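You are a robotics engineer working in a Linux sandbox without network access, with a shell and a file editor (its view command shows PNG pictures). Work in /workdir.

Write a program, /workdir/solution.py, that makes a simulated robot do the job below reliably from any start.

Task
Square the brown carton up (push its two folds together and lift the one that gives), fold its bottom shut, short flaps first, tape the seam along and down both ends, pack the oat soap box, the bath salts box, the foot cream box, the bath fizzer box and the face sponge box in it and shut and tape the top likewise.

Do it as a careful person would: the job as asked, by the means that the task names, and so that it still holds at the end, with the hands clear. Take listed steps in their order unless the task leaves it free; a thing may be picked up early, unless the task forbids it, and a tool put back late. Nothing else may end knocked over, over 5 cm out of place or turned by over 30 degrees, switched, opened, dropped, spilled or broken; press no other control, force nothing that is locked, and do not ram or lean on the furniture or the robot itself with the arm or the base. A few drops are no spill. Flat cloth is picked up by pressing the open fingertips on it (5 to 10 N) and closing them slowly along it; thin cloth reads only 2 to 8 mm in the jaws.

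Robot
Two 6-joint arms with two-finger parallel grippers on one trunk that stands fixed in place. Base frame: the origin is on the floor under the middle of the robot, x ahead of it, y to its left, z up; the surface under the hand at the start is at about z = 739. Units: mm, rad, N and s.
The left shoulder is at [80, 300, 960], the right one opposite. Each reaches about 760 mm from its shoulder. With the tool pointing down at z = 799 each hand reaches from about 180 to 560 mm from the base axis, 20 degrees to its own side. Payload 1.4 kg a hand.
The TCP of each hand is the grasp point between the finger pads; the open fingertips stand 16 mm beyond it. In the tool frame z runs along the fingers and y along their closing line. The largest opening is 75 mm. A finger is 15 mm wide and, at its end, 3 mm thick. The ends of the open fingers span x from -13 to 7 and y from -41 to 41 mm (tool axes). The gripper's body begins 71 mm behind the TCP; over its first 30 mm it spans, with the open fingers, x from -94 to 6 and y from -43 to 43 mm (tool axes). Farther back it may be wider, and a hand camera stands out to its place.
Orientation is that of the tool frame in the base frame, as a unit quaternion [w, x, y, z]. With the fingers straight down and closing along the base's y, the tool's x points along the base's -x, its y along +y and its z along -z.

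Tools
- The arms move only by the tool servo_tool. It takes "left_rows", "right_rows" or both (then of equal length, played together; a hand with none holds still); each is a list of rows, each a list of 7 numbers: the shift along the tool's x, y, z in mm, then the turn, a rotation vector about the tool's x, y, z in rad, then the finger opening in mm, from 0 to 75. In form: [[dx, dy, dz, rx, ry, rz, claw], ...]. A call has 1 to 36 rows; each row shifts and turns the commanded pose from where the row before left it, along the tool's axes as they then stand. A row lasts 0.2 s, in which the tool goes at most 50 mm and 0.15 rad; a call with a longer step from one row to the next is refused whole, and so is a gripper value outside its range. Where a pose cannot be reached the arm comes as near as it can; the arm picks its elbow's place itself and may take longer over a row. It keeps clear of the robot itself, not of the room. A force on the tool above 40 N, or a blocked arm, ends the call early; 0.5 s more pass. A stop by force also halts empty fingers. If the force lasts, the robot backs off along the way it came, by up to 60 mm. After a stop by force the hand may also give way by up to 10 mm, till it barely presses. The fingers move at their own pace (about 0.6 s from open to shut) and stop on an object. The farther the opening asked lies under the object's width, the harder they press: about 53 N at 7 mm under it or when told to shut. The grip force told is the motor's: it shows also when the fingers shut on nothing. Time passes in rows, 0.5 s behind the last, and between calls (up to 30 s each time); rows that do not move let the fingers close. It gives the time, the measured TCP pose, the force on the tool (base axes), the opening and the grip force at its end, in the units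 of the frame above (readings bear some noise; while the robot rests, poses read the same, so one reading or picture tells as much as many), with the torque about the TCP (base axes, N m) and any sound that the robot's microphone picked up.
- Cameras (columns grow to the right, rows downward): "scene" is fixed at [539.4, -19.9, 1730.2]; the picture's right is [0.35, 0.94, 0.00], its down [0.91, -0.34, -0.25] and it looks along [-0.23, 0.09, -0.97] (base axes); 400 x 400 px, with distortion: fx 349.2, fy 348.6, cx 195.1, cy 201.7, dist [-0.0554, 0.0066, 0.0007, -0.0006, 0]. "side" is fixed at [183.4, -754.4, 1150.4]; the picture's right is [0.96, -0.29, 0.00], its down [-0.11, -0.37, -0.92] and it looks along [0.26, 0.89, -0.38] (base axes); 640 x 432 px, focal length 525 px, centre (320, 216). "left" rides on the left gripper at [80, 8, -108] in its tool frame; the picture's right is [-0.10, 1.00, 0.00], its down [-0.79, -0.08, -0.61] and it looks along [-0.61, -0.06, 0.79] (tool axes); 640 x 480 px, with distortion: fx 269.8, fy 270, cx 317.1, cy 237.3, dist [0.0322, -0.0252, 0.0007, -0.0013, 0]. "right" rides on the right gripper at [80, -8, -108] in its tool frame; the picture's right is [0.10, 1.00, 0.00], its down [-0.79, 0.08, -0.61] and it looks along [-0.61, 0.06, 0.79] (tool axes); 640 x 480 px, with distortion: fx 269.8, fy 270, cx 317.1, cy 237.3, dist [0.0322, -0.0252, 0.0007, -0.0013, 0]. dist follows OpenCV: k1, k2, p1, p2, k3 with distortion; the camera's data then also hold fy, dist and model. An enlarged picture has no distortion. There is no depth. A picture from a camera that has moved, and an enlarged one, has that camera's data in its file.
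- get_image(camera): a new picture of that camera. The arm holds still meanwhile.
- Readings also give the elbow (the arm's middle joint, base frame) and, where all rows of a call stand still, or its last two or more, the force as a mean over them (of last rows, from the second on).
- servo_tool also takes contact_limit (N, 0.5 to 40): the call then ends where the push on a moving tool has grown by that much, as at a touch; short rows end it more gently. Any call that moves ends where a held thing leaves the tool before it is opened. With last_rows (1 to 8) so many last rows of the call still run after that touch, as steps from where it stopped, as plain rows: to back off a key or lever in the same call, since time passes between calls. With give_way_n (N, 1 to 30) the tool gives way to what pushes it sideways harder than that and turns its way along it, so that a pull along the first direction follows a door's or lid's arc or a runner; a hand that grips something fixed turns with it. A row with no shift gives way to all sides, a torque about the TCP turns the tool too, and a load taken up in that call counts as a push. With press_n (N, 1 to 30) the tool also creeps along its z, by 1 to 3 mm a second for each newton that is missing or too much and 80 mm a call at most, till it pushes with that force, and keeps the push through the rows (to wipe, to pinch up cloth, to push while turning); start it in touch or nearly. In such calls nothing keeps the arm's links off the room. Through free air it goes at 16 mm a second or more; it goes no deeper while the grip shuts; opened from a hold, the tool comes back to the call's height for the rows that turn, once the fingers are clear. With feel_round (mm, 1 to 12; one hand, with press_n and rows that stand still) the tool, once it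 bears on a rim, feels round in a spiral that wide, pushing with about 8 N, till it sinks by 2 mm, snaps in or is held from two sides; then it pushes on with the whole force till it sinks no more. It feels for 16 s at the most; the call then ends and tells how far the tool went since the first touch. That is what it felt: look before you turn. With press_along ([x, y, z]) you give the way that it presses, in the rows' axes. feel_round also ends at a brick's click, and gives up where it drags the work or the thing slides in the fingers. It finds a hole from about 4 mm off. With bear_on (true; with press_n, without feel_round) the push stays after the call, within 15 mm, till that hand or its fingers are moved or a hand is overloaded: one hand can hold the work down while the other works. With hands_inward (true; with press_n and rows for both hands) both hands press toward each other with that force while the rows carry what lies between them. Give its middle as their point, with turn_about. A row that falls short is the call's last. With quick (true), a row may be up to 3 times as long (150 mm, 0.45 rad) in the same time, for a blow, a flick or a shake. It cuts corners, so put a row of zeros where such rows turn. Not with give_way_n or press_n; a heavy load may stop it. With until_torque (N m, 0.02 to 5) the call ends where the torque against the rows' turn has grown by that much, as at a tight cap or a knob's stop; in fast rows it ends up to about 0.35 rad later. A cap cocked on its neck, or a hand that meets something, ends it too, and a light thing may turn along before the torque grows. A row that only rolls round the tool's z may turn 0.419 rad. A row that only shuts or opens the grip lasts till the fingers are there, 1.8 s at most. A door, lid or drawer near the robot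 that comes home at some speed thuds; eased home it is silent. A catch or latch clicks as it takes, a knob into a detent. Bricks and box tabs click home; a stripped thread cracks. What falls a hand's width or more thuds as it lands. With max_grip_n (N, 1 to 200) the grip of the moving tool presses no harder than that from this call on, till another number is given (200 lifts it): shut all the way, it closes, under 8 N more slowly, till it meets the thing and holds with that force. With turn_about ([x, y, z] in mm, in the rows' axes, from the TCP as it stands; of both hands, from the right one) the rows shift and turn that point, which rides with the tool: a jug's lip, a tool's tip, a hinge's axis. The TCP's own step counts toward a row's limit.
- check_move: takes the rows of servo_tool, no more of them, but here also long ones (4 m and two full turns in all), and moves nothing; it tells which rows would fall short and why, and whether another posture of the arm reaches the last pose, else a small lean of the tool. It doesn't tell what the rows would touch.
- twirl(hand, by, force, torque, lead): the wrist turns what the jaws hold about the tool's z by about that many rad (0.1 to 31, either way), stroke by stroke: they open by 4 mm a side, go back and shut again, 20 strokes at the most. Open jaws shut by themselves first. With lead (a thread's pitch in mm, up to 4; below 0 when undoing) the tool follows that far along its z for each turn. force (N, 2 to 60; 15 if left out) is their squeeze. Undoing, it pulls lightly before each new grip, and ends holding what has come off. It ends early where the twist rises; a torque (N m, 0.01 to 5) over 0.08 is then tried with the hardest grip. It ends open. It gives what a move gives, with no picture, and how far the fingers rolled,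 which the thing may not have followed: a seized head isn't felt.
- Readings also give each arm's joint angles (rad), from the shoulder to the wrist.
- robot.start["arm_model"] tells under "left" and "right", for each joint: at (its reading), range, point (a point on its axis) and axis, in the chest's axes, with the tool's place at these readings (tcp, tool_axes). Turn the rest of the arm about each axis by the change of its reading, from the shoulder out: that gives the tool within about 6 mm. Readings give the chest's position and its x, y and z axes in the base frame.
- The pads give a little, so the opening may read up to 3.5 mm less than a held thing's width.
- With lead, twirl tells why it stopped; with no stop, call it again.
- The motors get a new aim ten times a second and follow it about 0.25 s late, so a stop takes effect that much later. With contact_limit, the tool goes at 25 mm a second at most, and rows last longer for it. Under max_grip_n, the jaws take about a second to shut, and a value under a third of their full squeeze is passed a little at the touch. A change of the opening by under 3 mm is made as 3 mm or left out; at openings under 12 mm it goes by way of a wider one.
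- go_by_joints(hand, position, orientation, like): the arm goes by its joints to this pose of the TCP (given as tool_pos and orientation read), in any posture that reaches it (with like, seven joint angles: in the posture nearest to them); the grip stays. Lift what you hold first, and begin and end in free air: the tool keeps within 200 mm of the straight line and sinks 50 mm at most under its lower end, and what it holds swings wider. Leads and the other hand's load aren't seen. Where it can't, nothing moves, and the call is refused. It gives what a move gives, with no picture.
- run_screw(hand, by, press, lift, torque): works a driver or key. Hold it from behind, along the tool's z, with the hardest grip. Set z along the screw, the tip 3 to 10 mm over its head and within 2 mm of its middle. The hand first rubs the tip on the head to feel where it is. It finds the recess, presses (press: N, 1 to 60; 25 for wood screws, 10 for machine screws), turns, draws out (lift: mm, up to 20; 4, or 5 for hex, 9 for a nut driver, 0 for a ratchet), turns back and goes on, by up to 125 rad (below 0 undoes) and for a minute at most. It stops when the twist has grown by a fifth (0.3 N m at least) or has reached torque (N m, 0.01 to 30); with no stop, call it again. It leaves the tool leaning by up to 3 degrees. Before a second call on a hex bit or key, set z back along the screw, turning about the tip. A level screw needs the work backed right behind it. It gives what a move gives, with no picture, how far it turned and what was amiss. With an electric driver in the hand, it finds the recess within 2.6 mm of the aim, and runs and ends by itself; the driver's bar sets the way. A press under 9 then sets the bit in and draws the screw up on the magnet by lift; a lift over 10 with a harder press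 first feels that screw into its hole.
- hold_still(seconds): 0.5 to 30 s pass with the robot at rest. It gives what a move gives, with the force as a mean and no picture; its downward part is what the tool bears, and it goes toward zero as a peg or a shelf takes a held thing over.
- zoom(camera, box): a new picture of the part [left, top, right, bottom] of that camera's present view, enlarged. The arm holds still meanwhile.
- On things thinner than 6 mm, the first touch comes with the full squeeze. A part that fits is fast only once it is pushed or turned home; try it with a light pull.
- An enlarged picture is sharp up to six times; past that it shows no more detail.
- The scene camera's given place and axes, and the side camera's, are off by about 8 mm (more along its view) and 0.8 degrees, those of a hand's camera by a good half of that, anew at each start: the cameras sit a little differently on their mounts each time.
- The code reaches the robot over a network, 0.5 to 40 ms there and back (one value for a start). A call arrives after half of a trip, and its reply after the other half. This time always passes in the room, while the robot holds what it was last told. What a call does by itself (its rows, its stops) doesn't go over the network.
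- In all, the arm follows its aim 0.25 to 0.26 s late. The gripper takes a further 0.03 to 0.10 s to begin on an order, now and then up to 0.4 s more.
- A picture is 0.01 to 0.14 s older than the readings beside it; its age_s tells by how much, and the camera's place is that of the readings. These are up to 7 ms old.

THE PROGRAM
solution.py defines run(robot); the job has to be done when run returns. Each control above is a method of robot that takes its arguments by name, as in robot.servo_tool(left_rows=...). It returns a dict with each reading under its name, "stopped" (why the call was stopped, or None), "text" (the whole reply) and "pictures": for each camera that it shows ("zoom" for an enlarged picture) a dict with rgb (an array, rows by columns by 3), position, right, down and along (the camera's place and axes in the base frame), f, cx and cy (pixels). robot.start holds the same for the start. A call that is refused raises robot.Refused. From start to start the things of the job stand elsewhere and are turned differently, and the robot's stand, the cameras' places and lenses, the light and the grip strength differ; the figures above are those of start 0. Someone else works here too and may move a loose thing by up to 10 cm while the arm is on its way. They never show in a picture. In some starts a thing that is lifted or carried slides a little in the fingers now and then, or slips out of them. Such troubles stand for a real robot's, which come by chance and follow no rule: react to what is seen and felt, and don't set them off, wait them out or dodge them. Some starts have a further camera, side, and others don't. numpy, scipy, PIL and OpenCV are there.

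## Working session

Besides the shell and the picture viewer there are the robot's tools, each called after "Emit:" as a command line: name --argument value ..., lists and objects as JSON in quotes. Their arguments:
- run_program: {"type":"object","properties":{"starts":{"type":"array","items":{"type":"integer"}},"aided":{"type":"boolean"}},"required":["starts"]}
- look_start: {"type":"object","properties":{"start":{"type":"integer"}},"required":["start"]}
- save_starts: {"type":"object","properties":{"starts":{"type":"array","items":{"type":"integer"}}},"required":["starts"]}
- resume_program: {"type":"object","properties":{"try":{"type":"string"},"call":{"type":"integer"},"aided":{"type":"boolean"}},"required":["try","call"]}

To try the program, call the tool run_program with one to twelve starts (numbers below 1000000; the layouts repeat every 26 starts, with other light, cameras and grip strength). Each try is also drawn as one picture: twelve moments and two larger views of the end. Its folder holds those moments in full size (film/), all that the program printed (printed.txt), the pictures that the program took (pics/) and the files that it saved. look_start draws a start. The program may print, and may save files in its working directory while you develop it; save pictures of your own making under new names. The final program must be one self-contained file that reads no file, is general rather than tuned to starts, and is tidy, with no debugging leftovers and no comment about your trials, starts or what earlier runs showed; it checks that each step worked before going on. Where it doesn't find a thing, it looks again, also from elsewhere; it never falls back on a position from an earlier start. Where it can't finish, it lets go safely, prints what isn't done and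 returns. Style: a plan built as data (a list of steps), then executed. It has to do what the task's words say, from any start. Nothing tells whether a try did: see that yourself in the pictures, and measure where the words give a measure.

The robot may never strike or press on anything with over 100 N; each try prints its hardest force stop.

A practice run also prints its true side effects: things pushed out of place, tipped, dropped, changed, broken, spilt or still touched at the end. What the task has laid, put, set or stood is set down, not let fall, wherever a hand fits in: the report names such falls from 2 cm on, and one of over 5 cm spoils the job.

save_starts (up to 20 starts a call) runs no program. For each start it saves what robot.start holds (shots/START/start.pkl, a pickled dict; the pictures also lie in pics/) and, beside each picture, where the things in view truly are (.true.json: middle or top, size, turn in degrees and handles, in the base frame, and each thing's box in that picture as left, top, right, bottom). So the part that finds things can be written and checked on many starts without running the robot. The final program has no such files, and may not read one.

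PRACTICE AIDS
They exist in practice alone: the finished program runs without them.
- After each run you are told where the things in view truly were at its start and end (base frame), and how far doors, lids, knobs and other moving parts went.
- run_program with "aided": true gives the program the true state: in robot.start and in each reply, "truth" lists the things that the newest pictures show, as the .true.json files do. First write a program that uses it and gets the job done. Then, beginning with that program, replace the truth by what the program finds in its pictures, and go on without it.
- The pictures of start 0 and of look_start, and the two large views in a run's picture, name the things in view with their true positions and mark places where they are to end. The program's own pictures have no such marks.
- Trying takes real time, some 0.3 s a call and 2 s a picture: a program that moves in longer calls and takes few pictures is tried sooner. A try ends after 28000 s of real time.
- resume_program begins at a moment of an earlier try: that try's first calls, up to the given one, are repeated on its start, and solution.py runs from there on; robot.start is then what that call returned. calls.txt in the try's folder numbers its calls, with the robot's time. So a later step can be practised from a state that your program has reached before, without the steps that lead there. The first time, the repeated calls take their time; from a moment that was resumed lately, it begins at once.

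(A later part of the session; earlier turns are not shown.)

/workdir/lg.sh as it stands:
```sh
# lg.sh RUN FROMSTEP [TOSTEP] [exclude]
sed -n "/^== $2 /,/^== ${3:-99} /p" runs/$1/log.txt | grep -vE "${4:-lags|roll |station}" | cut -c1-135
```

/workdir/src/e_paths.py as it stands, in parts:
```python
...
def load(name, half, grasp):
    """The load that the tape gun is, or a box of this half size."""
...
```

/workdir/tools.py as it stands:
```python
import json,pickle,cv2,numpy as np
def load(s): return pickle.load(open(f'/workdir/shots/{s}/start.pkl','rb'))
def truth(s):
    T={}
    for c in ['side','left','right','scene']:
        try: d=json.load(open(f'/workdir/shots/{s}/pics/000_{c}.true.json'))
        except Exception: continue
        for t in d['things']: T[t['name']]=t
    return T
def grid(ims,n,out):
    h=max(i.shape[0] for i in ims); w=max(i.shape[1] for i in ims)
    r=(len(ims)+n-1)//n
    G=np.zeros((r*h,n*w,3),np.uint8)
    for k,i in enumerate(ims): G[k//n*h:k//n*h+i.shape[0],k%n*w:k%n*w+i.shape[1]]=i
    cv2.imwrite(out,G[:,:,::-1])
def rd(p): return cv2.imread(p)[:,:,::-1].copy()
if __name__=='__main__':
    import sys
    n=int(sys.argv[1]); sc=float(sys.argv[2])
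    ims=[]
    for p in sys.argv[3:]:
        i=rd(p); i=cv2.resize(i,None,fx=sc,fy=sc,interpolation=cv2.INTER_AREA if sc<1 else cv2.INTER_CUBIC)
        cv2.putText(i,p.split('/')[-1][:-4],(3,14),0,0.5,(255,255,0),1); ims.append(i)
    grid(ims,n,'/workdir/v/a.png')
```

View /workdir/runs/083_start1/film.png

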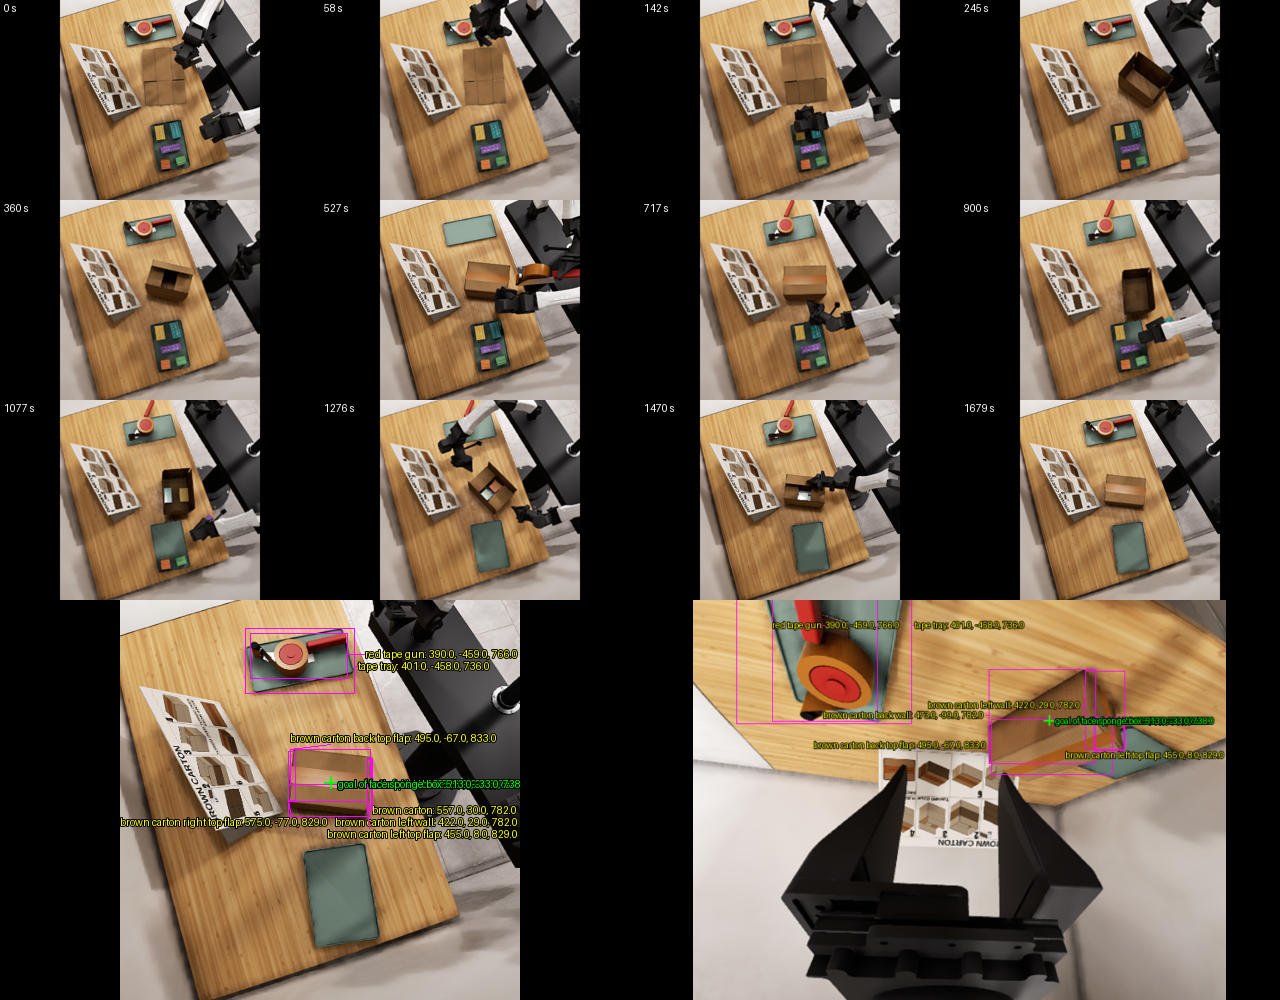

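```bash
cd /workdir; sed -n "/^== 16 /,/^== 17 /p" runs/083_start1/log.txt | grep -E "lags|station|slide" | cut -c1-170; echo; sh lg.sh 083_start13 0 99 'xxx' | cut -c1-150
```

```text
  station 0.12 (507 -44.7 140 219) 
  slide  (0.6 [ 0.  0. 10.] (0.446 (25 45)) (0.353 (25 45))) 
  lags  (8,7/0,-2 -1,5/6,-8 0,3/-1,-9 -6,2/7,-12 -2,4/3,-9 -8,1/10,-10 -3,4/2,-8 -3,4/2,-8) 
  station 0.14 (499 -60.4 138 107) 
  slide  (1 [ 0. 45. 10.] (0.489 (10 45)) (0.156 (55 55))) 
  station 0.14 (507 -9.89 144 111) 
  slide  (0.6 [ 0.  0. 10.] (0.573 (10 45)) (0.204 (40 45))) 
  lags  (2,5/9,-7 -20,-1/12,-9 2,7/0,-6 -13,0/9,0 0,6/-1,-5) 
  station 0.15 (518 -29.6 142 81.5) 
  slide  (1 [ 0. 45. 10.] (0.475 (10 45)) (0.0715 (55 55))) 
  station 0.15 (515 -20.3 143 88) 
  slide  (1 [ 0. 45. 10.] (0.448 (10 45)) (0.0554 (55 55))) 
  lags  (0,1/9,-4 -4,-5/9,-7 -4,2/1,-3 -3,0/5,-2 -2,2/4,-1 -3,1/3,-1) 
  station 0.16 (510 -33.1 142 33) 
  slide  (1 [ 0.  0. 10.] (0.289 (55 55)) (0.529 (10 45))) 
  lags  (7,3/-2,0 -1,-2/-5,-11 3,2/-9,-1 3,2/-5,-3) 
  station 0.18 (518 -33.9 146 0) 

== 0 find the things on (1 s, #1)
   saw tape gun 766,-345 az26
   saw oat soap box 369,292 az28 | err 0,1,1 a0.1
   saw bath salts box 326,370 az33 | err 1,0,1 a0.4
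   saw foot cream box 433,380 az121 | err 1,0,1 a-0.4
   saw bath fizzer box 525,380 az26 | err 1,0,1 a0.8
   saw face sponge box 478,458 az126 | err 1,1,1 a1.1
   saw carton 472,-32 az89 sk90.0 f0,0,0,0 q62 | err 1,0,1 a2.0 sk88.0 f0,0,0,0
== 1 push the carton's folds (99 s, #42)
  station 0.21 (472 -31.9 89.1 0) 
  squaring 0.45 (42 0.2 0) 
  shut  ([ 5. -5.  1.] [ 4.  8. -1.] 364 8.4) 
#47 shut L e[ -7 -12   3] F[ 0 16  3] w0 R e[-2  4  2] F[  0 -18   6] w8 c[470 -50 749] az88 w0 th2.0 
   saw carton 472,-31 az87 sk53.5 f1,-1,-2,2 q64,44,37,32,27,26 | err 1,1,1 a-0.1 sk54.8 f0,0,0,0
== 2 square the carton up (139 s, #59)
  squaring 0.44 (42 0.2 0) 
#63 square L e[-5 -3  2] F[2 4 1] w0 R e[ 39 -31  22] F[  1 -12   8] w47 c[510   8 836] az94 w0 th59.2 
  >> stopped in row 3 (right hand): the held thing left the tool; the commanded pose is now the measured one
square the carton up: stopped in row 3 (right hand): the held thing left the tool; the commanded pose is now the measured one
  tips [224.8  -5.7 -40.2] [-77.7 -43.  -37.3] [561, 286]
#67 L e[0 0 0] F[ 1  1 -1] w0 R e[0 0 0] F[0 0 0] w43 c[472  35 794] az86 w0 th35.8 
   saw carton 471,38 az86 sk55.4 f-2,-2,-1,-1 q65,39,34,34,30,26 | err 0,0,-1 a-0.1 sk54.9 f0,0,0,0
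  squaring 0.28 (42 0.2 20) 
#84 square L e[-6 -4  2] F[0 4 2] w0 R e[ 34 -28  22] F[  0 -11   6] w48 c[509  78 835] az90 w-1 th64.8 
  >> stopped in row 2 (right hand): the held thing left the tool; the commanded pose is now the measured one
square the carton up: stopped in row 2 (right hand): the held thing left the tool; the commanded pose is now the measured one
  tips [207.1  42.7 -63. ] [-80.7 -72.  -93.6] [561, 285]
#87 L e[0 0 0] F[0 0 0] w0 R e[0 0 0] F[ 0 -1  1] w44 c[503  85 806] az87 w0 th50.6 lb2
   saw carton 500,69 az86 sk55.5 f2,0,-2,-1 q65,35,34,33,29,27 | err 1,1,-2 a-0.4 sk55.1 f1,0,0,0
  squaring 0.20 (30 0.2 0) 
#104 square L e[ -3 -13   4] F[0 1 1] w0 R e[-7  8  3] F[ 0 -2  2] w44 c[503 130 822] az86 w0 th98.4 lb1
#109 over L e[ 2 -1  0] F[0 0 0] w0 R e[ -3 -17  -2] F[-3 -8  9] w44 c[505 195 799] az94 w0 th135.0 kb-4 lb8 ft1
   saw carton 515,149 az97 sk-0.9 f3,-1,0,-2 q63,31,24,30,25,30 | err 0,1,-2 a-0.2 sk-2.3 f2,0,0,-1
== 3 stand it with its (292 s, #118)
  station 0.01 (380 88.8 101 156) 
  standing the carton up 0.19 (right -72 -1) 
   saw carton 365,92 az100 sk1.1 f3,0,0,0 q58,26 | err 0,0,1 a-0.3 sk1.3 f1,0,0,-1
== 4 fold the short bottom (346 s, #129)
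  station 0.06 (380 92.4 105 23) 
  slide  (1 [  0.   0. -22.] (0.536 (10 45)) (0.552 (10 45))) 
  lags  (-2,2/7,-2 0,1/5,-2 -1,2/3,-2) 
   saw carton 373,91 az102 sk2.9 f4,0,-1,0 q57 | err 0,0,1 a-0.8 sk2.6 f1,0,0,-1
  station 0.13 (373 91.3 102 0) 
  the short flaps 0.14 ((0 15) (40 0)) 
#144 in L e[-2  3  3] F[ 0 -4  8] w0 R e[ -3 -11  -6] F[0 3 4] w0 c[365  85 869] az92 w-89 th92.4 lb142 rb146
   saw carton 365,86 az92 sk-2.2 f89,0,88,1 q61 | err 1,0,1 a0.8 sk-2.4 f86,0,88,-1
== 5 fold the long bottom (449 s, #154)
  station 0.10 (500 -14.5 145 272) 
  slide  (0.6 [  0.   0. -22.] (0.359 (10 45)) (0.385 (40 45))) 
  lags  (-2,6/12,-4 -3,3/5,-6 -1,3/3,-4 -3,1/3,-5 -2,1/1,-4 0,3/0,-3 -1,2/0,-3 -2,2/0,-2 -2,2/0,-2) 
   saw carton 446,26 az124 sk3.1 f2,-1,89,0 q62 | err 0,1,1 a0.2 sk2.6 f86,0,88,-1
  station 0.14 (491 -13.5 148 108) 
  slide  (1 [ 60.   0. -22.] (0.211 (40 45)) (0.412 (25 30))) 
  lags  (2,4/5,-2 0,1/2,-2 0,1/1,-1 0,0/0,-1 0,0/0,-1 0,0/0,-1 0,0/0,-1) 
   saw carton 479,-10 az142 sk2.7 f84,0,89,0 q66 | err 0,0,1 a-0.1 sk2.6 f86,0,88,-1
  station 0.16 (494 -30.1 146 33) 
  slide  (1 [  0.   0. -22.] (0.392 (40 45)) (0.544 (10 45))) 
  lags  (7,4/5,-2 3,1/0,-4 1,3/0,-4 1,3/0,-4) 
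   saw carton 500,-32 az148 sk2.7 f84,0,89,0 q64 | err 0,0,1 a0.0 sk2.6 f86,0,88,-1
  station 0.25 (500 -31.6 149 0) 
  a long flap 0.36 (left 0 ([ 0.5  0.7 -0.5] 61)) 
#204 long L e[ 1 -2  7] F[-3  2  0] w0 c[502 -32 869] az148 w-89 th89.5 fb56 lb88 rb88 ft2
   saw carton 502,-33 az148 sk0.4 f86,45,90,0 q62 | err 0,-1,1 a-1.6 sk0.6 f87,45,88,-1
  a long flap 0.46 (left 80 ([-0.1 -0.9 -0.5] 65.1)) 
#215 long L e[ 2 -4  9] F[0 0 1] w0 c[495 -46 869] az145 w-89 th88.3 kb49 fb44 lb88 rb88 kt1
   saw carton 496,-46 az145 sk1.4 f87,45,90,45 q65 | err 1,0,1 a0.1 sk1.7 f88,44,88,44
== 6 tape the bottom seam (607 s, #224)
  station 0.25 (496 -46.2 145 0) 
  steadying the carton 0.35 ([-0.5  0.5 -0.7] 90) 
  moving the tape gun 0.06 (481,-353/-40 30 1) 
   saw tape gun 772,-344 az26 | err 6,2,0 a0.4
   saw tape gun 772,-343 az26 | err 6,2,0 a0.5
  grip  ([ 2. -1. -2.] 21.8 54.2) 
  load  (-4.1 -0.1 -0.4 -0.1) 
  load  (-0 0.2 -0.1 0.5) 
   saw tape gun 489,-344 az-36 | err -1,1,1 a1.9
   saw tape gun NOTHING 
   saw tape gun 488,-350 az-36 | err 0,-3,1 a1.0
   saw tape gun 487,-351 az-36 | err -1,-4,1 a1.4
tape the bottom seam along and down both ends: the tape gun has been moved
  tips [203.2 149.9  66.4] [ 29.7 324.2 161.1] [561, 436, 197]
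#251 L e[ 1 -1  8] F[0 0 0] w75 R e[-1  3  2] F[ 0  0 -1] w75 c[495 -46 869] az145 w-89 th88.3 kb44 fb44 lb88 rb88
   saw carton 495,-46 az145 sk1.9 f86,45,89,45 q63 | err -1,-1,1 a0.0 sk1.7 f88,44,88,44
   saw tape gun 486,-351 az-37 | err 0,-2,1 a0.7
  station 0.25 (495 -46.4 145 0) 
  steadying the carton 0.34 ([-0.5  0.5 -0.7] 90) 
   saw tape gun NOTHING 
   saw tape gun 487,-350 az-37 | err 0,-3,1 a0.9
tape the bottom seam along and down both ends: the tape gun has been moved
  tips [195.4 121.   67.1] [ 24.2 330.3 159.2] [561, 436, 197]
#277 L e[-2  2  7] F[ 1 -1  2] w75 R e[-1  1  0] F[0 0 0] w75 c[495 -46 869] az145 w-89 th88.3 kb44 fb44 lb88 rb88
   saw carton 495,-46 az145 sk1.7 f87,45,90,46 q63 | err 0,-1,1 a-0.1 sk1.7 f88,44,88,44
   saw tape gun 487,-350 az-37 | err 0,-2,1 a0.8
  station 0.25 (495 -46.4 145 0) 
  steadying the carton 0.35 ([-0.5  0.5 -0.7] 90) 
   saw tape gun NOTHING 
   saw tape gun 488,-350 az-36 | err 1,-3,1 a1.0
tape the bottom seam along and down both ends: the tape gun has been moved
  tips [192.7 120.2  67.1] [ 23.2 328.  160.3] [561, 436, 197]
#303 L e[1 1 7] F[-2  1 -1] w75 R e[0 2 1] F[0 1 0] w75 c[495 -46 869] az145 w-89 th88.3 kb44 fb44 lb88 rb88
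STOPPED
```

```bash
cd /workdir; sh lg.sh 083_start16 1 99 'xxx' | cut -c1-150; echo; sh lg.sh 083_start17 1 99 'xxx' | cut -c1-150
```

```text
== 1 push the carton's folds (98 s, #42)
  station 0.10 (447 -52.5 66.9 34) 
  slide  (1 [25. -3.  0.] (0.589 (25 0)) (0.791 (10 0))) 
  lags  (5,-5/3,3 18,-6/-4,7 6,-3/-2,5 2,-2/-1,4) 
   saw carton 452,-59 az69 sk90.0 f0,0,0,0 q66 | err 0,4,1 a0.1 sk88.0 f0,0,0,0
  station 0.12 (407 -49.1 74 54.1) 
  slide  (1 [25. -3.  0.] (0.585 (25 0)) (0.799 (10 0))) 
  lags  (6,-3/4,1 -10,1/-7,1 -6,0/-9,0 -2,0/-5,0 0,0/-2,0) 
   saw carton 421,-50 az74 sk90.0 f0,0,0,0 q68 | err 1,5,1 a-0.3 sk88.0 f0,0,0,0
  station 0.18 (421 -50 74.7 0) 
  squaring 0.18 (30 0.4 -20) 
  shut  ([ 5. -6.  1.] [11.  3.  1.] 368 12.6) 
#74 shut L e[-6 -9  2] F[ 5 15  0] w0 R e[-1  4  3] F[ -5 -18   5] w13 c[418 -65 749] az76 w0 th2.0 
   saw carton 423,-49 az77 sk53.8 f0,-2,-3,2 q63,26,34,36,31,32 | err 2,4,0 a0.3 sk54.3 f0,0,0,0
== 2 square the carton up (186 s, #86)
  squaring 0.23 (30 0.2 -20) 
#90 square L e[ -8 -11   1] F[0 0 1] w0 R e[-3  5  0] F[-1 -2  0] w44 c[433   6 822] az76 w0 th97.5 
#95 over L e[-1  0 -4] F[0 0 0] w0 R e[-9 -8 -5] F[-4 -6 11] w43 c[447  74 799] az76 w0 th135.0 
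   saw carton 442,40 az76 sk-0.9 f1,2,-1,-1 q59,34,25,27,28,28 | err 1,4,-1 a-0.3 sk-2.3 f0,0,0,0
== 3 stand it with its (235 s, #104)
  station 0.10 (442 39.7 76.1 0) 
  standing the carton up 0.24 (right -48 -1) 
   saw carton 427,44 az75 sk-0.0 f-1,2,1,2 q59,26 | err -3,1,0 a-0.7 sk0.2 f0,0,0,-2
== 4 fold the short bottom (293 s, #116)
  station 0.12 (427 44.2 75.1 0) 
  the short flaps 0.12 ((15 0) (0 0)) 
#119 in L e[ 0  8 -2] F[-4 -4  4] w0 R e[-7 -6 -3] F[1 5 5] w0 c[427  43 869] az78 w-89 th88.5 kb-2 lb146 rb145
   saw carton 425,44 az77 sk1.3 f90,3,85,-3 q64 | err -2,1,0 a-0.7 sk1.5 f88,0,87,-2
== 5 fold the long bottom (366 s, #129)
  station 0.12 (485 3.74 146 208) 
  slide  (0.6 [  0.   0. -22.] (0.454 (10 45)) (0.29 (25 30))) 
  lags  (4,5/-1,-2 -3,3/2,-6 0,3/1,-6 -2,3/2,-5 -4,0/7,-5 -2,4/1,-2 -3,4/0,-2) 
   saw carton 468,20 az117 sk1.9 f85,1,89,-2 q59 | err -1,0,0 a-0.1 sk2.6 f88,0,87,-2
  station 0.14 (483 19.6 162 103) 
  slide  (0.6 [  0.  45. -22.] (0.32 (25 30)) (0.178 (55 55))) 
  lags  (-1,0/4,-1 -4,0/2,0 -2,1/1,0 0,0/1,-1 0,0/1,-1) 
   saw carton 479,22 az145 sk2.7 f85,-1,88,-1 q60 | err 0,2,0 a-0.3 sk2.6 f88,0,87,-2
  station 0.16 (479 21.7 157 24) 
  slide  (1 [  0.   0. -22.] (0.396 (40 45)) (0.544 (10 45))) 
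  lags  (5,4/-4,2 -2,3/3,-5 0,3/-1,-3) 
   saw carton 481,22 az157 sk2.6 f85,-1,88,0 q61 | err 0,2,0 a0.3 sk2.6 f88,0,87,-2
  station 0.25 (481 21.6 157 0) 
  a long flap 0.37 (left 0 ([ 0.5  0.7 -0.5] 61)) 
#174 long L e[ 2 -2  5] F[ 0  0 -1] w0 c[480  21 869] az156 w-89 th87.4 kb-2 fb58 lb89 rb87
   saw carton 480,22 az157 sk2.2 f85,45,89,-1 q61 | err 0,1,0 a-0.6 sk2.6 f89,45,87,-2
  a long flap 0.45 (left 80 ([-0.1 -0.9 -0.5] 65.1)) 
#185 long L e[ 3 -1  3] F[0 0 1] w0 c[477   0 869] az150 w-89 th87.8 kb50 fb45 lb88 rb89 kt1
   saw carton 477,1 az151 sk1.9 f86,45,90,46 q65 | err 0,1,0 a-0.4 sk2.2 f88,45,88,44
== 6 tape the bottom seam (546 s, #194)
  station 0.18 (477 0.833 151 0) 
  steadying the carton 0.18 ([-0.3  0.7 -0.7] 90) 
  moving the tape gun 0.25 (481,-313/-40 0 1) 
   saw tape gun 557,-439 az-5 | err -1,1,-1 a-0.2
  grip  ([-0. -0.  1.] 21.8 58.7) 
  load  (-1.1 0.2 -0.2 0.8) 
  load  (-0.2 0.5 -0.9 0.8) 
   saw tape gun 487,-313 az-38 | err -1,4,0 a0.1
   saw tape gun NOTHING 
   saw tape gun 493,-313 az-37 | err 0,-1,0 a1.8
   saw tape gun 490,-316 az-38 | err 0,-2,0 a1.0
tape the bottom seam along and down both ends: the tape gun has been moved
  tips [190.5 131.   58.9] [ 60.8 332.5 141.9] [561, 436, 197]
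#219 L e[ 0  0 -1] F[0 0 0] w75 R e[0 0 0] F[0 0 0] w75 c[477   0 869] az152 w-89 th87.8 kb44 fb45 lb88 rb88
   saw carton 475,2 az151 sk2.3 f86,44,89,45 q65 | err -1,1,0 a-1.1 sk2.2 f88,45,88,44
   saw tape gun 494,-313 az-36 | err 0,-1,0 a2.0
  station 0.17 (475 1.54 151 0) 
  steadying the carton 0.17 ([-0.3  0.7 -0.7] 90) 
   saw tape gun 489,-314 az-38 | err 1,3,0 a0.3
   saw tape gun 489,-314 az-38 | err 1,3,0 a0.2
  grip  ([ 0. -1. -1.] 21.8 59.5) 
  load  (1.6 -0.1 0.4 1.2) 
  holding the flaps 0.45 (35) 
#249 held L e[-8  5 -5] F[-1  2 18] w49 R e[-2 -2 -1] F[ 0  0 -4] w22 c[476   0 869] az152 w-89 th87.8 kb90 fb90 lb90 rb90 ft1
  load  (0.3 0 0.8 -5.3) 
  roll  (-122,-2,-56 -121,3,-47 -121,3,-24 -121,2,-1 -133,-2,1 -133,-2,-6) 
  load  (-0.4 -0.2 0.3 -0.9) 
  roll  (-121,1,-62 -121,2,-45 -120,1,-24 -121,1,-1 -131,-2,1 -133,-3,-7) 
  load  (-1 -0.2 0.3 -0.7) 
  roll  (-121,-2,-60 -121,2,-45R -121,2,-22R -121,1,-3R -131,-2,-1 -134,-1,-6) 
  load  (-0.1 -0.4 0.3 -0.4) 
  >> heard: snap
  roll  (-102,0,15 -94,1,15 -71,1,15 -49,1,15 -27,-1,15 -9,-1,15S 0,-3,18 -2,0,30) 
  load  (-0.5 -0.1 0.2 0.5) 
  roll  (-101,0,15 -95,0,15 -74,1,15 -50,0,15 -28,1,15 -11,0,15 0,0,18 -3,1,29) 
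  load  (0.6 -0.1 0.2 0.2) 
  roll  (-103,-3,18R -95,2,18 -74,1,18R -52,0,18R -30,1,18R -9,0,18R 2,-1,21 0,1,26) 
  load  (3.3 -0.2 0.4 -2) 
  >> heard: snap
  roll  (-18,-3,15 -6,4,15 22,4,14 43,1,14 63,1,13 86,1,13 105,1,13S 102,-1,19 106,-3,24) 
  load  (-0.1 -0.3 0.1 0) 
  roll  (-18,-2,15 -4,3,15 19,3,14 44,1,14 65,2,13 83,1,13 103,0,13 102,-1,18 104,-2,26) 
  load  (0.1 -0.2 0.2 -0.3) 
  >> heard: snap
  roll  (-17,0,14R -5,0,15 22,3,15 44,3,14 65,2,13 83,2,13 104,0,12S 104,-4,18 104,-1,25) 
tape the bottom seam along and down both ends: the tape does not stick
  tips [  89.2 -104.5   50.2] [245.6 -22.  160.5] [561, 445, 425]
#353 L e[ 0 -1  0] F[0 0 0] w0 R e[1 0 2] F[ 1  0 -5] w22 c[469   2 869] az148 w-89 th87.8 kb90 fb90 lb90 rb90
  load  (-0.8 -0.1 0.2 -0.7) 
   saw tape gun 484,-308 az-37 | err 1,3,0 a0.3
   saw carton 467,4 az150 sk2.3 f88,89,90,90 q65,64 | err -1,2,0 a1.5 sk2.2 f90,90,90,90
   saw tape gun 488,-309 az-36 | err 0,-2,0 a1.8
  station 0.16 (482 3.87 162 39) 
  slide  (1 [  0.   0. -22.] (0.459 (40 45)) (0.576 (10 45))) 
  lags  (3,5/0,0 1,4/0,-2 0,2/0,-4 0,2/0,-4) 
   saw carton 484,4 az162 sk2.3 f86,88,90,89 q62 | err -2,2,0 a0.2 sk2.2 f90,90,90,90
  station 0.25 (484 3.71 162 0) 
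  steadying the carton 0.35 ([-0.3  0.7 -0.7] 50) 
   saw tape gun NOTHING 
   saw tape gun 488,-309 az-36 | err 0,-2,0 a1.9
tape the bottom seam along and down both ends: the tape gun has been moved
  tips [223.4  95.8  59.3] [136.7 316.9 141.6] [561, 436, 197]
#400 L e[ 0 -1  0] F[ 1  0 -1] w75 R e[-1  2 -1] F[ 0 -1 -1] w75 c[485   2 869] az162 w-89 th87.8 kb90 fb90 lb90 rb90 ft1
STOPPED

== 1 push the carton's folds (95 s, #41)
  station -0.12 (498 85.6 113 78.1) 
  slide  (1 [25. -3.  0.] (0.638 (10 0)) (0.154 (40 0))) 
  lags  (3,0/3,1 0,-2/-8,-6 -2,-2/-4,-2 -4,-2/-3,-1 -5,-1/-2,0 -4,-1/-1,0) 
   saw carton 508,85 az113 sk90.0 f0,0,0,0 q71 | err 0,3,3 a1.0 sk88.0 f0,0,0,0
  station -0.08 (508 84.7 110 8) 
  slide  (1 [25. -3.  0.] (0.637 (10 0)) (0.571 (40 0))) 
  lags  (4,-2/2,2 12,0/-2,0 12,0/-2,0) 
   saw carton 509,85 az114 sk90.0 f0,0,0,0 q71 | err 0,2,3 a1.0 sk88.0 f0,0,0,0
  station -0.10 (509 84.8 110 8) 
  slide  (1 [25. -3.  0.] (0.634 (10 0)) (0.56 (40 0))) 
  lags  (3,-1/3,3 12,1/-2,0 11,0/-2,0) 
   saw carton 509,85 az114 sk90.0 f0,0,0,0 q71 | err 0,2,3 a1.0 sk88.0 f0,0,0,0
  station -0.10 (509 85.1 110 8) 
  slide  (1 [25. -3.  0.] (0.631 (10 0)) (0.558 (40 0))) 
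  lags  (5,0/3,3 14,1/-1,0 13,1/-1,0) 
   saw carton 511,86 az113 sk90.0 f0,0,0,0 q70 | err 2,2,1 a0.1 sk88.0 f0,0,0,0
  station -0.11 (511 86 110 8) 
  slide  (1 [25. -3.  0.] (0.618 (10 0)) (0.55 (40 0))) 
  lags  (5,-1/3,2 13,0/-2,0 13,0/-2,1) 
   saw carton 511,86 az113 sk90.0 f0,0,0,0 q70 | err 2,2,1 a-0.0 sk88.0 f0,0,0,0
  squaring -0.13 (42 0.4 0) 
  slipped  (0 9.8) 
#109 slipped L e[  0 -57  33] F[ 0  1 -1] w0 R e[-71  82   9] F[4 1 0] w10 c[514 127 739] az117 w0 th2.0 
push the carton's folds together and lift the one that gives: a fingertip has slipped over its fold
  tips [121.2 -30.5 -29. ] [-102.6  -15.8  -20.5] [561, 272, 258]
#110 L e[  0 -57  33] F[ 0  1 -1] w0 R e[-71  82   9] F[4 1 0] w10 c[514 127 739] az117 w0 th2.0 
   saw carton 513,128 az118 sk90.0 f0,0,0,0 q32,70,37,33,32,26 | err -1,2,3 a0.1 sk88.0 f0,0,0,0
  station -0.14 (498 78.4 114 60.2) 
  slide  (1 [25. -3.  0.] (0.715 (10 0)) (0.336 (40 0))) 
  lags  (5,0/2,4 3,-12/-4,-10 2,-13/-2,-8 2,-10/-1,-3 2,-7/0,-1) 
   saw carton 507,111 az115 sk90.0 f0,0,0,0 q64 | err -1,3,3 a-1.2 sk88.0 f0,0,0,0
  station -0.15 (507 90.8 112 28) 
  slide  (1 [25. -3.  0.] (0.67 (10 0)) (0.462 (40 0))) 
  lags  (4,-1/4,2 9,-7/1,-7 13,-13/-1,-14 5,-6/-2,-3) 
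   saw carton 513,100 az115 sk90.0 f0,0,0,0 q68 | err 1,1,3 a0.3 sk88.0 f0,0,0,0
  station -0.13 (513 99.8 116 0) 
  squaring -0.13 (42 0.4 -20) 
  shut  ([ 3.  2. -3.] [-5.  3. -9.] 360 9.8) 
#155 shut L e[-3 -6  0] F[-6 14  2] w0 R e[-9 13  3] F[  2 -14   4] w10 c[519  88 739] az114 w0 th2.0 
  shut  ([ 3.  2. -3.] [-5.  3. -9.] 354 12.5) 
#160 shut L e[-2 -7  0] F[-6 13  1] w0 R e[-16  15  10] F[ 10 -14   6] w12 c[517  85 742] az112 w0 th3.7 fb1
   saw carton 518,101 az114 sk56.7 f1,-2,-2,3 q62,31,36,37,33,31 | err 0,4,5 a-0.0 sk57.2 f-1,1,0,0
== 2 square the carton up (354 s, #172)
  squaring 0.08 (30 0.4 -20) 
#176 square L e[-4 -5 -1] F[-2  1  1] w0 R e[-8  6 -1] F[-1 -2  2] w44 c[492 160 812] az114 w0 th95.4 fb1
#181 over L e[ 1  0 -2] F[ 1  0 -1] w0 R e[ -5 -10  -6] F[ 0 -4  9] w44 c[462 225 789] az113 w0 th135.0 kb-1 fb1 lb4
   saw carton 485,186 az115 sk-2.1 f2,0,0,1 q62,34,26,27,27,26 | err 1,3,4 a-0.1 sk-2.3 f1,1,0,-1
== 3 stand it with its (400 s, #190)
  station -0.03 (425 126 123 101) 
  standing the carton up 0.20 (left 36 1) 
   saw carton NOTHING 46,23
   saw carton 419,127 az123 sk3.6 f1,1,2,0 q58,28 | err 2,2,2 a0.9 sk4.1 f1,1,0,0
== 4 fold the short bottom (474 s, #207)
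  station 0.08 (419 127 124 0) 
  the short flaps 0.08 ((0 30) (40 -30)) 
#210 in L e[-39  26 -27] F[ 1 -1  1] w0 R e[ 13 -30 -19] F[3 3 2] w0 c[468  17 860] az119 w-88 th87.9 lb9 rb77 kt1
   saw carton 468,25 az118 sk3.4 f9,1,54,-1 q60 | err 2,3,2 a0.1 sk3.6 f9,0,51,-1
fold the short bottom flaps in: a short flap does not stay down
  tips [331.1  72.5 114.1] [-38.7 199.9 140.3] [561, 334]
#219 L e[ 0 -3  0] F[0 0 0] w0 R e[ 1 -1 -2] F[1 0 0] w75 c[466  22 860] az118 w-89 th86.4 lb9 rb51
   saw carton 467,24 az117 sk3.8 f8,1,53,-2 q57 | err 1,2,2 a-0.8 sk3.6 f9,0,51,-1
  station -0.02 (437 94.4 126 92.2) 
  slide  (1 [  0.   0. -22.] (0.336 (10 45)) (0.465 (40 45))) 
  lags  (-2,1/4,-1 -2,3/0,0 -1,3/0,0 -3,1/1,0 -1,3/0,-1 -1,1/0,-1) 
   saw carton 438,93 az127 sk5.3 f8,2,52,-4 q55 | err 1,1,2 a-0.0 sk4.7 f9,0,51,-2
  station 0.04 (438 92.7 128 0) 
  the short flaps 0.09 ((0 30) (40 -30)) 
#249 in L e[-38  30 -29] F[ 2 -1  0] w0 R e[ 2  1 54] F[-7  1 19] w0 c[492  61 860] az122 w-89 th90.9 kb-3 fb3 lb11 rb51 ft-10
   saw carton 487,52 az118 sk3.0 f8,2,52,-5 q58 | err 0,1,2 a0.6 sk1.8 f9,0,51,-3
fold the short bottom flaps in: a short flap does not stay down
  tips [243.5 144.8 177.3] [ 24.6 279.6 136. ] [561, 334]
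#258 L e[ 1 -1 -1] F[0 0 0] w75 R e[3 0 1] F[0 0 0] w74 c[487  51 860] az118 w-89 th88.2 kb-3 lb9 rb51
   saw carton 487,53 az118 sk2.4 f8,1,52,-5 q59 | err 1,2,2 a0.3 sk1.8 f9,0,51,-3
  station 0.00 (487 52.9 118 0) 
  the short flaps 0.00 ((0 30) (40 -30)) 
#274 in L e[-34  32 -26] F[-2  1  1] w0 R e[ 0  5 55] F[-6  2 18] w0 c[535  12 860] az112 w-88 th90.9 kb-3 fb3 lb11 rb51 ft-10
   saw carton 526,11 az111 sk0.0 f7,0,53,-4 q60 | err 2,2,2 a-0.1 sk-1.0 f9,0,51,-3
fold the short bottom flaps in: a short flap does not stay down
  tips [269.  163.2 133.7] [  0.2 272.7 134.6] [561, 334]
#283 L e[1 0 0] F[0 1 1] w74 R e[ 3  0 -3] F[0 0 0] w75 c[524  10 860] az111 w-89 th91.0 kb-3 lb9 rb51
STOPPED
```

```bash
cd /workdir; cat dev/st.py dev/lay.py; cat dev/f3.py; cat last.sh; ls runs/083_start13/pics | sed -n '28,70p' | tr '\n' ' '
```

```text
import sys,os; os.environ['DRY']='1'; sys.path.insert(0,'/workdir/dev')
from dry3 import *
def state(run,k=-1):
    """a dry job from a saved state of a run"""
    key,b,T=records('/workdir/runs/%s/state3.pkl'%run)[k]; d=Dry(int(run.split('start')[1])); d.saved=pickle.loads(b); r=d.saved['rig'].reading; j=DryJob(d); j.rig.reading=r; j.T=T; return j
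import json
from f3 import draw,crop
def view(j,run,name):
    """a calibrated view of a run's picture (only its own hand is masked)"""
    f='/workdir/runs/%s/pics/%s'%(run,name); d=json.load(open(f+'.json')); d=d.get('camera',d); d['rgb']=tools.rd(f+'.png'); c=name.split('_')[1].replace('zoom','scene'); e=j.eyes
    v=View(c,d,np.array([[0,0,-5000,1.]]))
    if c in SIDE: q=e.angles(v); v.pose=j.rig.arms[c].pose_at(q)@e.mounts[c]; v.balls=j.rig.arms[c].balls(q,70)[0]
    v.pose=v.pose@e.slips[c]; return v.masked()
import sys; sys.path.insert(0,'/workdir/dev')
from dry3 import *
def plot(B,title,extra=(),S=.2):
    im=np.full((int(1150*S),int(1600*S),3),255,np.uint8); px=lambda p:(int((800-p[1])*S),int((1100-p[0])*S))
    for k,b in [*enumerate(ROBOT_BLOCKS[:1]),*B.items(),*extra]:
        if k=='wall': continue
        C=b.pose@(np.array(list(itertools.product((1,-1),repeat=3)))*b.half); H=cv2.convexHull(np.array([px(c) for c in C]))
        cv2.polylines(im,[H],True,{'carton':(0,90,160),'table':(150,150,150),'leaflet':(200,0,0),'tape gun':(0,0,255),'handle':(0,0,255),0:(0,0,0),'x':(0,160,0)}.get(k,(160,0,160) if k in GIFTS else (120,120,0)))
    for s in (1,-1): cv2.circle(im,px((60,300*s)),int(500*S),(200,220,200))
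    cv2.putText(im,str(title),(3,14),0,.5,(0,0,0)); return im
if __name__=='__main__':
    I=[]
    for n in range(13,26):
        try: I.append(plot(job(n).rig.blocks,n,S=.18))
        except Exception as e: print(n,e)
    while len(I)%5: I.append(I[0]*0)
    cv2.imwrite('/workdir/v/a.png',np.vstack([np.hstack(I[k:k+5]) for k in range(0,len(I),5)]))
import sys; sys.path.insert(0,'/workdir/dev')
from dbg import *
from d_find import *
import tools
def draw(v,blocks,im=None,k=1,col=(0,255,255)):
    im=cv2.resize(v.rgb,None,fx=k,fy=k,interpolation=cv2.INTER_CUBIC) if im is None else im; E=stretches(blocks)
    for a,b in (v.pixels(E[in_sight(v,E.mean(1),blocks)])+.5)*k-.5: cv2.line(im,tuple(np.int32((a*.8+b*.2)*16)),tuple(np.int32((b*.8+a*.2)*16)),col,1,cv2.LINE_AA,4)
    return im
def crop(v,blocks,size=320,pad=12):
    P=v.pixels(stretches(blocks)).reshape(-1,2); c=(P.min(0)+P.max(0))/2; h=np.ptp(P,axis=0).max()/2+pad; k=min(5,size/2/h)
    return cv2.getRectSubPix(draw(v,blocks,k=k),(size,size),tuple(map(float,c*k)))
if __name__=='__main__':
  ims=[]
  for s in map(int,sys.argv[1:]):
    V,T,e,z,m=pickle.load(open('cal/%d.pkl'%s,'rb')); t0=time.time()
    tb=find_table(V,z); o='%d table %d %s %.1fs'%(s,heading(tb.pose.R[:,0]),2*tb.half[:2],time.time()-t0)
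    for n,g in GIFTS.items():
        p,l=spot(V,g.tint,tb,7+g.size[2]/2,30)
        P,q=Tracer(V[1:],g.tint).locate(solid(g.size),Pose(p),42,range(0,180,10))
        o+=' | %.1f %.1f %s %.0f'%(l,q,(P.p-T[n]['centre'])[:2].round().astype(int),wrap(heading(P.R[:,0])-T[n]['yaw'],90 if 'fizz' in n else 180))
    p,l=spot(V,RED,tb,65,50); c=Pose((102,-70,-29))
    P,q=Tracer(V[1:],RED).locate(lambda P:gun_shape(P@c),Pose(p),18,range(0,360,3)); P=P@c; G=T['red tape gun']
    print(o,'| gun %.1f %.1f'%(l,q),(P@(-237,46,0)-G['handles'][0]).round(),round(heading(P.R[:,0])-G['yaw'],1),'%.0fs'%(time.time()-t0))
    ims+=[crop(v,gun_shape(P),400) for v in (V[1],V[18],V[19])]
  tools.grid(ims[:6],3,'v/a.png')
#!/bin/bash
# usage: last.sh ncols scale [pattern]
D=$(ls -d /workdir/runs/* | sort -V | tail -1); echo $D
python3 /workdir/tools.py $1 $2 $(ls $D/pics/*.png | grep -v '/000_' | grep -E "${3:-.}")
024_left.png 027_left.json 027_left.png 029_right.json 029_right.png 032_right.json 032_right.png 034_right.json 034_right.png 037_right.json 037_right.png 039_right.json 039_right.png 042_right.json 042_right.png 044_right.json 044_right.png 047_right.json 047_right.png 050_zoom.json 050_zoom.png 051_left.json 051_left.png 061_scene.json 061_scene.png 072_zoom.json 072_zoom.png 073_left.json 073_left.png 074_right.json 074_right.png 082_scene.json 082_scene.png 086_zoom.json 086_zoom.png 087_scene.json 087_scene.png 088_zoom.json 088_zoom.png 089_left.json 089_left.png 090_right.json 090_right.png 
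```

View /workdir/runs/083_start17/film.png

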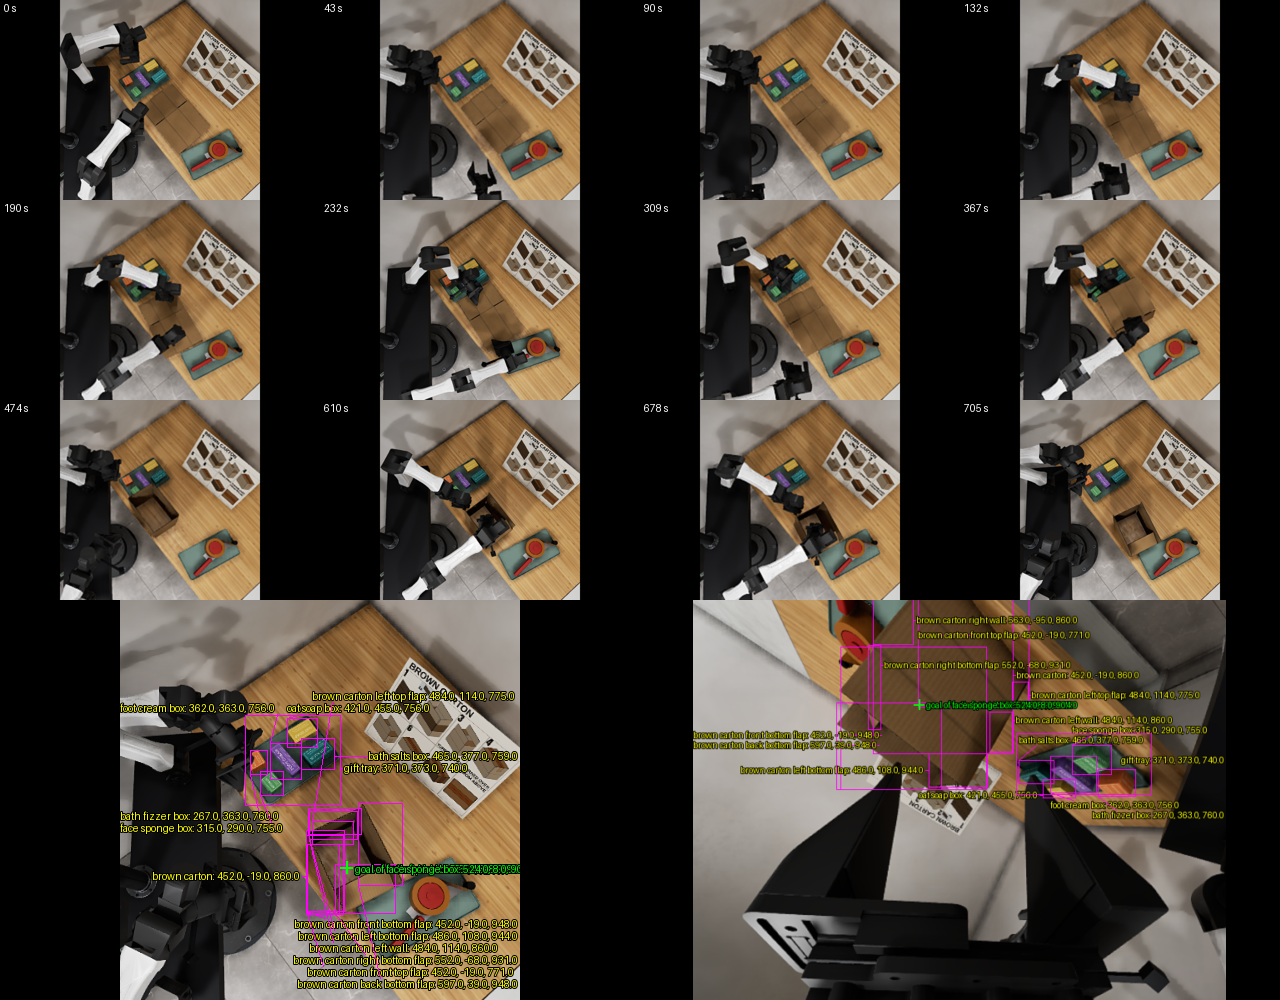

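```bash
cd /workdir; cat dev/dry3.py; cat dry.sh dsum.sh; ls cal; python3 - <<'E'
import json,glob
for n in range(26):
    T={}
    for f in glob.glob('shots/%d/pics/*.true.json'%n):
        d=json.load(open(f)); d=d if isinstance(d,list) else d.get('things',d)
        for t in d: T[t['name']]=t
    if n==0: print(T['gift tray'])
    def s(k):
        t=T.get(k); 
        if not t: return '-'
        c=t.get('middle') or t.get('centre') or t.get('top'); return '%d,%d/%d'%(c[0],c[1],t.get('yaw',t.get('turn',0)))
    print(n,s('brown carton'),'|',s('gift tray'),'|',s('tape tray'))
E
```

```text
"""dry3.py STARTS(comma) step step ...: offline run from a calibrated survey"""
import sys,os; os.environ['DRY']='1'; sys.path[:0]=['/workdir/dev','/workdir','/workdir/src']
from devjob import *
import tools,traceback
class Refused(Exception): pass
class Dry:
    Refused=Refused
    def __init__(s,n): s.S=s.start=tools.load(n%26); s.t=0; s.saved=None; s.seen=set()
    def rep(s,**k):
        r=dict(s.S,text='clock:',pictures={},clock=s.t,stopped=None); r.update(k)
        for h,a in s.rig.arms.items():
            P=tool_pose(h,a.joints()); q=Rotation.from_matrix(P.R).as_quat(); F=a.aim.force
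            r[h+'_tool_pos']=list(P.p); r[h+'_orientation']=[q[3],*q[:3]]; r[h+'_width']=max(a.aim.grip,22 if a.load.weight else 3); r[h+'_force']=list(-F)
        return r
    def servo_tool(s,max_grip_n=None,**k):
        s.t+=.2*max(len(v) for v in k.values())+.5
        for h,a in s.rig.arms.items():
            m=a.solve(a.aim.pose)[1]; B=[k for k,b in [*enumerate(ROBOT_BLOCKS),*s.rig.blocks.items()] if k not in('carton','table','tape gun','handle',*GIFTS) and block_gap(a.balls(a.joints()),b)[0]<3]
            w=(h,*[f.lineno for f in traceback.extract_stack() if 'g_job' in f.filename])
            if h+'_rows' in k and (m<.01 or B) and w not in s.seen: print('  !',w,'margin %.2f'%m,B); s.seen.add(w)
        if max_grip_n:
            h=list(k)[0][:-5]; a=s.rig.arms[h].aim; B=[b for n,b in s.rig.blocks.items() if n in GIFTS and norm(b.pose.p-a.pose.p)<40]
            if not B and a.grip==0: return s.rep()|{h+'_width':22}
            if B and a.grip==0: return s.rep()|{h+'_width':2*B[0].half[np.abs(a.pose.R[:,1]@B[0].pose.R).argmax()]}
        return s.rep()
    def hold_still(s,seconds): s.t+=seconds; return s.rep()
    def get_image(s,camera): return s.rep(pictures={camera:s.S['pictures'][camera]})
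    def zoom(s,camera,box): return s.rep(pictures={'zoom':s.S['pictures'][camera]})
class DryJob(Dev):
    def see_gun(s,views=None): s.mark('tape gun',s.gun)
    def see_gift(s,name,views=None): pass
    def see_load(s,*a): return 0
    def roll(s,*a): return Job.roll(s,*a) or 1
    def see_packed(s,names,views=None):
        for n in names: s.packed[n]=Block(Pose((0,50*SLOTS[n].side,-25)),GIFTS[n]/2); s.rig.blocks.pop(n,0)
    def see_carton(s,views=None): views or s.eyes.watch(s.carton.pose.p); s.expect(s.carton)
def world(n):
    f='/workdir/cal/w%d.pkl'%n
    if not os.path.exists(f):
        if n<13: V,T,e,z,m=pickle.load(open('/workdir/cal/%d.pkl'%n,'rb'))
        else:
            S=tools.load(n); T=tools.truth(n); z=T['brown carton']['foot_top_z'][0]; rg=Rig(Dry(n)); bl=np.vstack([a.balls(a.joints())[0] for a in rg.arms.values()]); V=[View(c,S['pictures'][c],bl).masked() for c in ('scene','scene','left','right')]
        tb=find_table(V,z); P=lambda k:level(*T[k]['centre'],T[k]['yaw'])
        B={'table':tb,'leaflet':find_leaflet(V[1:4]+V[10:12]+V[18:],tb),'wall':Block(tb.pose@Pose((0,tb.half[1]+200,0)),vec(1500,200,1500))}
        for k in ('gift tray','tape tray'): B[k]=Block(P(k),vec(*T[k]['size'])/2)
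        G=T['red tape gun']; gun=level(*G['handles'][0],G['yaw'])@Pose((233,-33,0))
        pickle.dump((B,dict(table=tb,height=z,gun=gun,gun_home=gun,gifts={k:P(k) for k in GIFTS},flat=P('brown carton')@Pose((75,0,z+7-T['brown carton']['centre'][2])))),open(f,'wb'))
    return pickle.load(open(f,'rb'))
def job(n):
    j=DryJob(Dry(n)); j.rig.blocks,d=world(n); j.__dict__.update(d); j.expect(lying(j.flat,0)); j.see_gun()
    for k in GIFTS: j.rig.blocks[k]=Block(j.gifts[k],GIFTS[k]/2)
    for a in j.rig.arms.values(): a.aim=Aim(a.pose_at(PARKED),75); a.command=a.aim.pose
    return j
if __name__=='__main__':
    for n in map(int,sys.argv[1].split(',')):
        print('#####',n); j=job(n)
        try: j.do(*(list(map(int,sys.argv[2:])) or [1]),tries=1)
        except Stop: pass
def why(rig,paths,ignore=('carton','table')):
    for h,P in paths.items():
        o=[]
        for a in P:
            q,m=rig.arms[h].solve(a.pose); b=rig.arms[h].balls(q,a.grip); lim=np.minimum(q-JOINT_LOW,JOINT_HIGH-q)
            C=[(m-.05,'j%d'%lim.argmin() if lim.min()<=m else 'reach')]+[(block_gap(b[:,6:],k)[0]/25,'near%d'%i) for i,k in enumerate(a.near)]+[(block_gap(b,k)[0]/60,str(n)[:6]) for n,k in [*enumerate(ROBOT_BLOCKS),*rig.blocks.items()] if n not in ignore]
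            o.append('%.2f:%s'%min(C))
        print('   ',h,*o)
# dry.sh A B [first last]
A=$1; B=$2; shift; shift
python3 dev/dry3.py $A $@ > /tmp/dA.txt 2>&1 & python3 dev/dry3.py $B $@ > /tmp/dB.txt 2>&1; wait
cat /tmp/dA.txt /tmp/dB.txt | python3 -c "
import sys,re
st='';n=0
for l in sys.stdin:
    l=l.rstrip()
    if l.startswith('=='): st=l.split()[1]; t=l
    if 'slide ' in l: n+=1
    if l.startswith('##'): print('slides',n,'\n'+l,end=' '); n=0; continue
    m=re.match(r'  ([a-z ]+) (-?\d\.\d\d) ',l)
    if l.startswith('  !') or (m and float(m[2])<0.03 and m[1]!='station') or not l.startswith(('  ','==')) or 'File' in l: print('[%s]'%st,re.sub(r' cpu\d+','',l).strip()[:100],end='; ')
"
cat /tmp/dA.txt /tmp/dB.txt | python3 -c "
import sys,re
st='';n=0
for l in sys.stdin:
    l=l.rstrip()
    if l.startswith('=='): st=l.split()[1]; t=l
    if 'slide ' in l: n+=1
    if l.startswith('##'): print('slides',n,'\n'+l,end=' '); n=0; continue
    m=re.match(r'  ([a-z ]+) (-?\d\.\d\d) ',l)
    if l.startswith('  !') or (m and float(m[2])<0.03 and m[1]!='station') or not l.startswith(('  ','==')) or 'File' in l: print('[%s]'%st,re.sub(r' cpu\d+','',l).strip()[:100],end='; ')
"
0.pkl
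1.pkl
10.pkl
11.pkl
12.pkl
2.pkl
3.pkl
4.pkl
5.pkl
6.pkl
7.pkl
8.pkl
9.pkl
w0.pkl
w1.pkl
w10.pkl
w11.pkl
w2.pkl
w3.pkl
w4.pkl
w5.pkl
w6.pkl
w7.pkl
w8.pkl
w9.pkl
{'name': 'gift tray', 'centre': [348.0, 273.0, 746.0], 'size': [190.0, 280.0, 13.0], 'yaw': 161.0, 'tilt': 0, 'foot_top_z': [739.0, 752.0], 'box': [103, -73, 441, 202]}
0 398,-30/-106 | 348,273/161 | -
1 496,-67/-114 | - | -
2 - | 464,221/-177 | -
3 472,-103/-79 | 478,189/178 | -
4 420,-104/-93 | - | -
5 472,63/-86 | 529,374/41 | -
6 359,-161/-129 | - | -
7 414,0/-120 | 513,310/-154 | -
8 470,48/-81 | 414,333/-102 | -
9 - | 583,95/-45 | -
10 402,141/-28 | 271,495/59 | -
11 415,-155/-114 | - | -
12 422,-18/-105 | 400,290/-2 | -
13 474,43/-93 | 419,373/-60 | -
14 392,-91/-93 | 419,192/-74 | -
15 437,-17/-82 | 397,274/-154 | -
16 - | 500,319/-23 | -
17 501,172/-55 | 372,372/122 | -
18 442,-48/-83 | 446,287/122 | -
19 419,148/-47 | 251,428/-141 | -
20 - | 491,166/-74 | -
21 403,-55/-81 | 491,244/24 | -
22 - | 505,219/-160 | -
23 461,232/-47 | 311,443/-65 | -
24 451,-9/-79 | 556,349/-168 | -
25 454,-90/-91 | - | -
```

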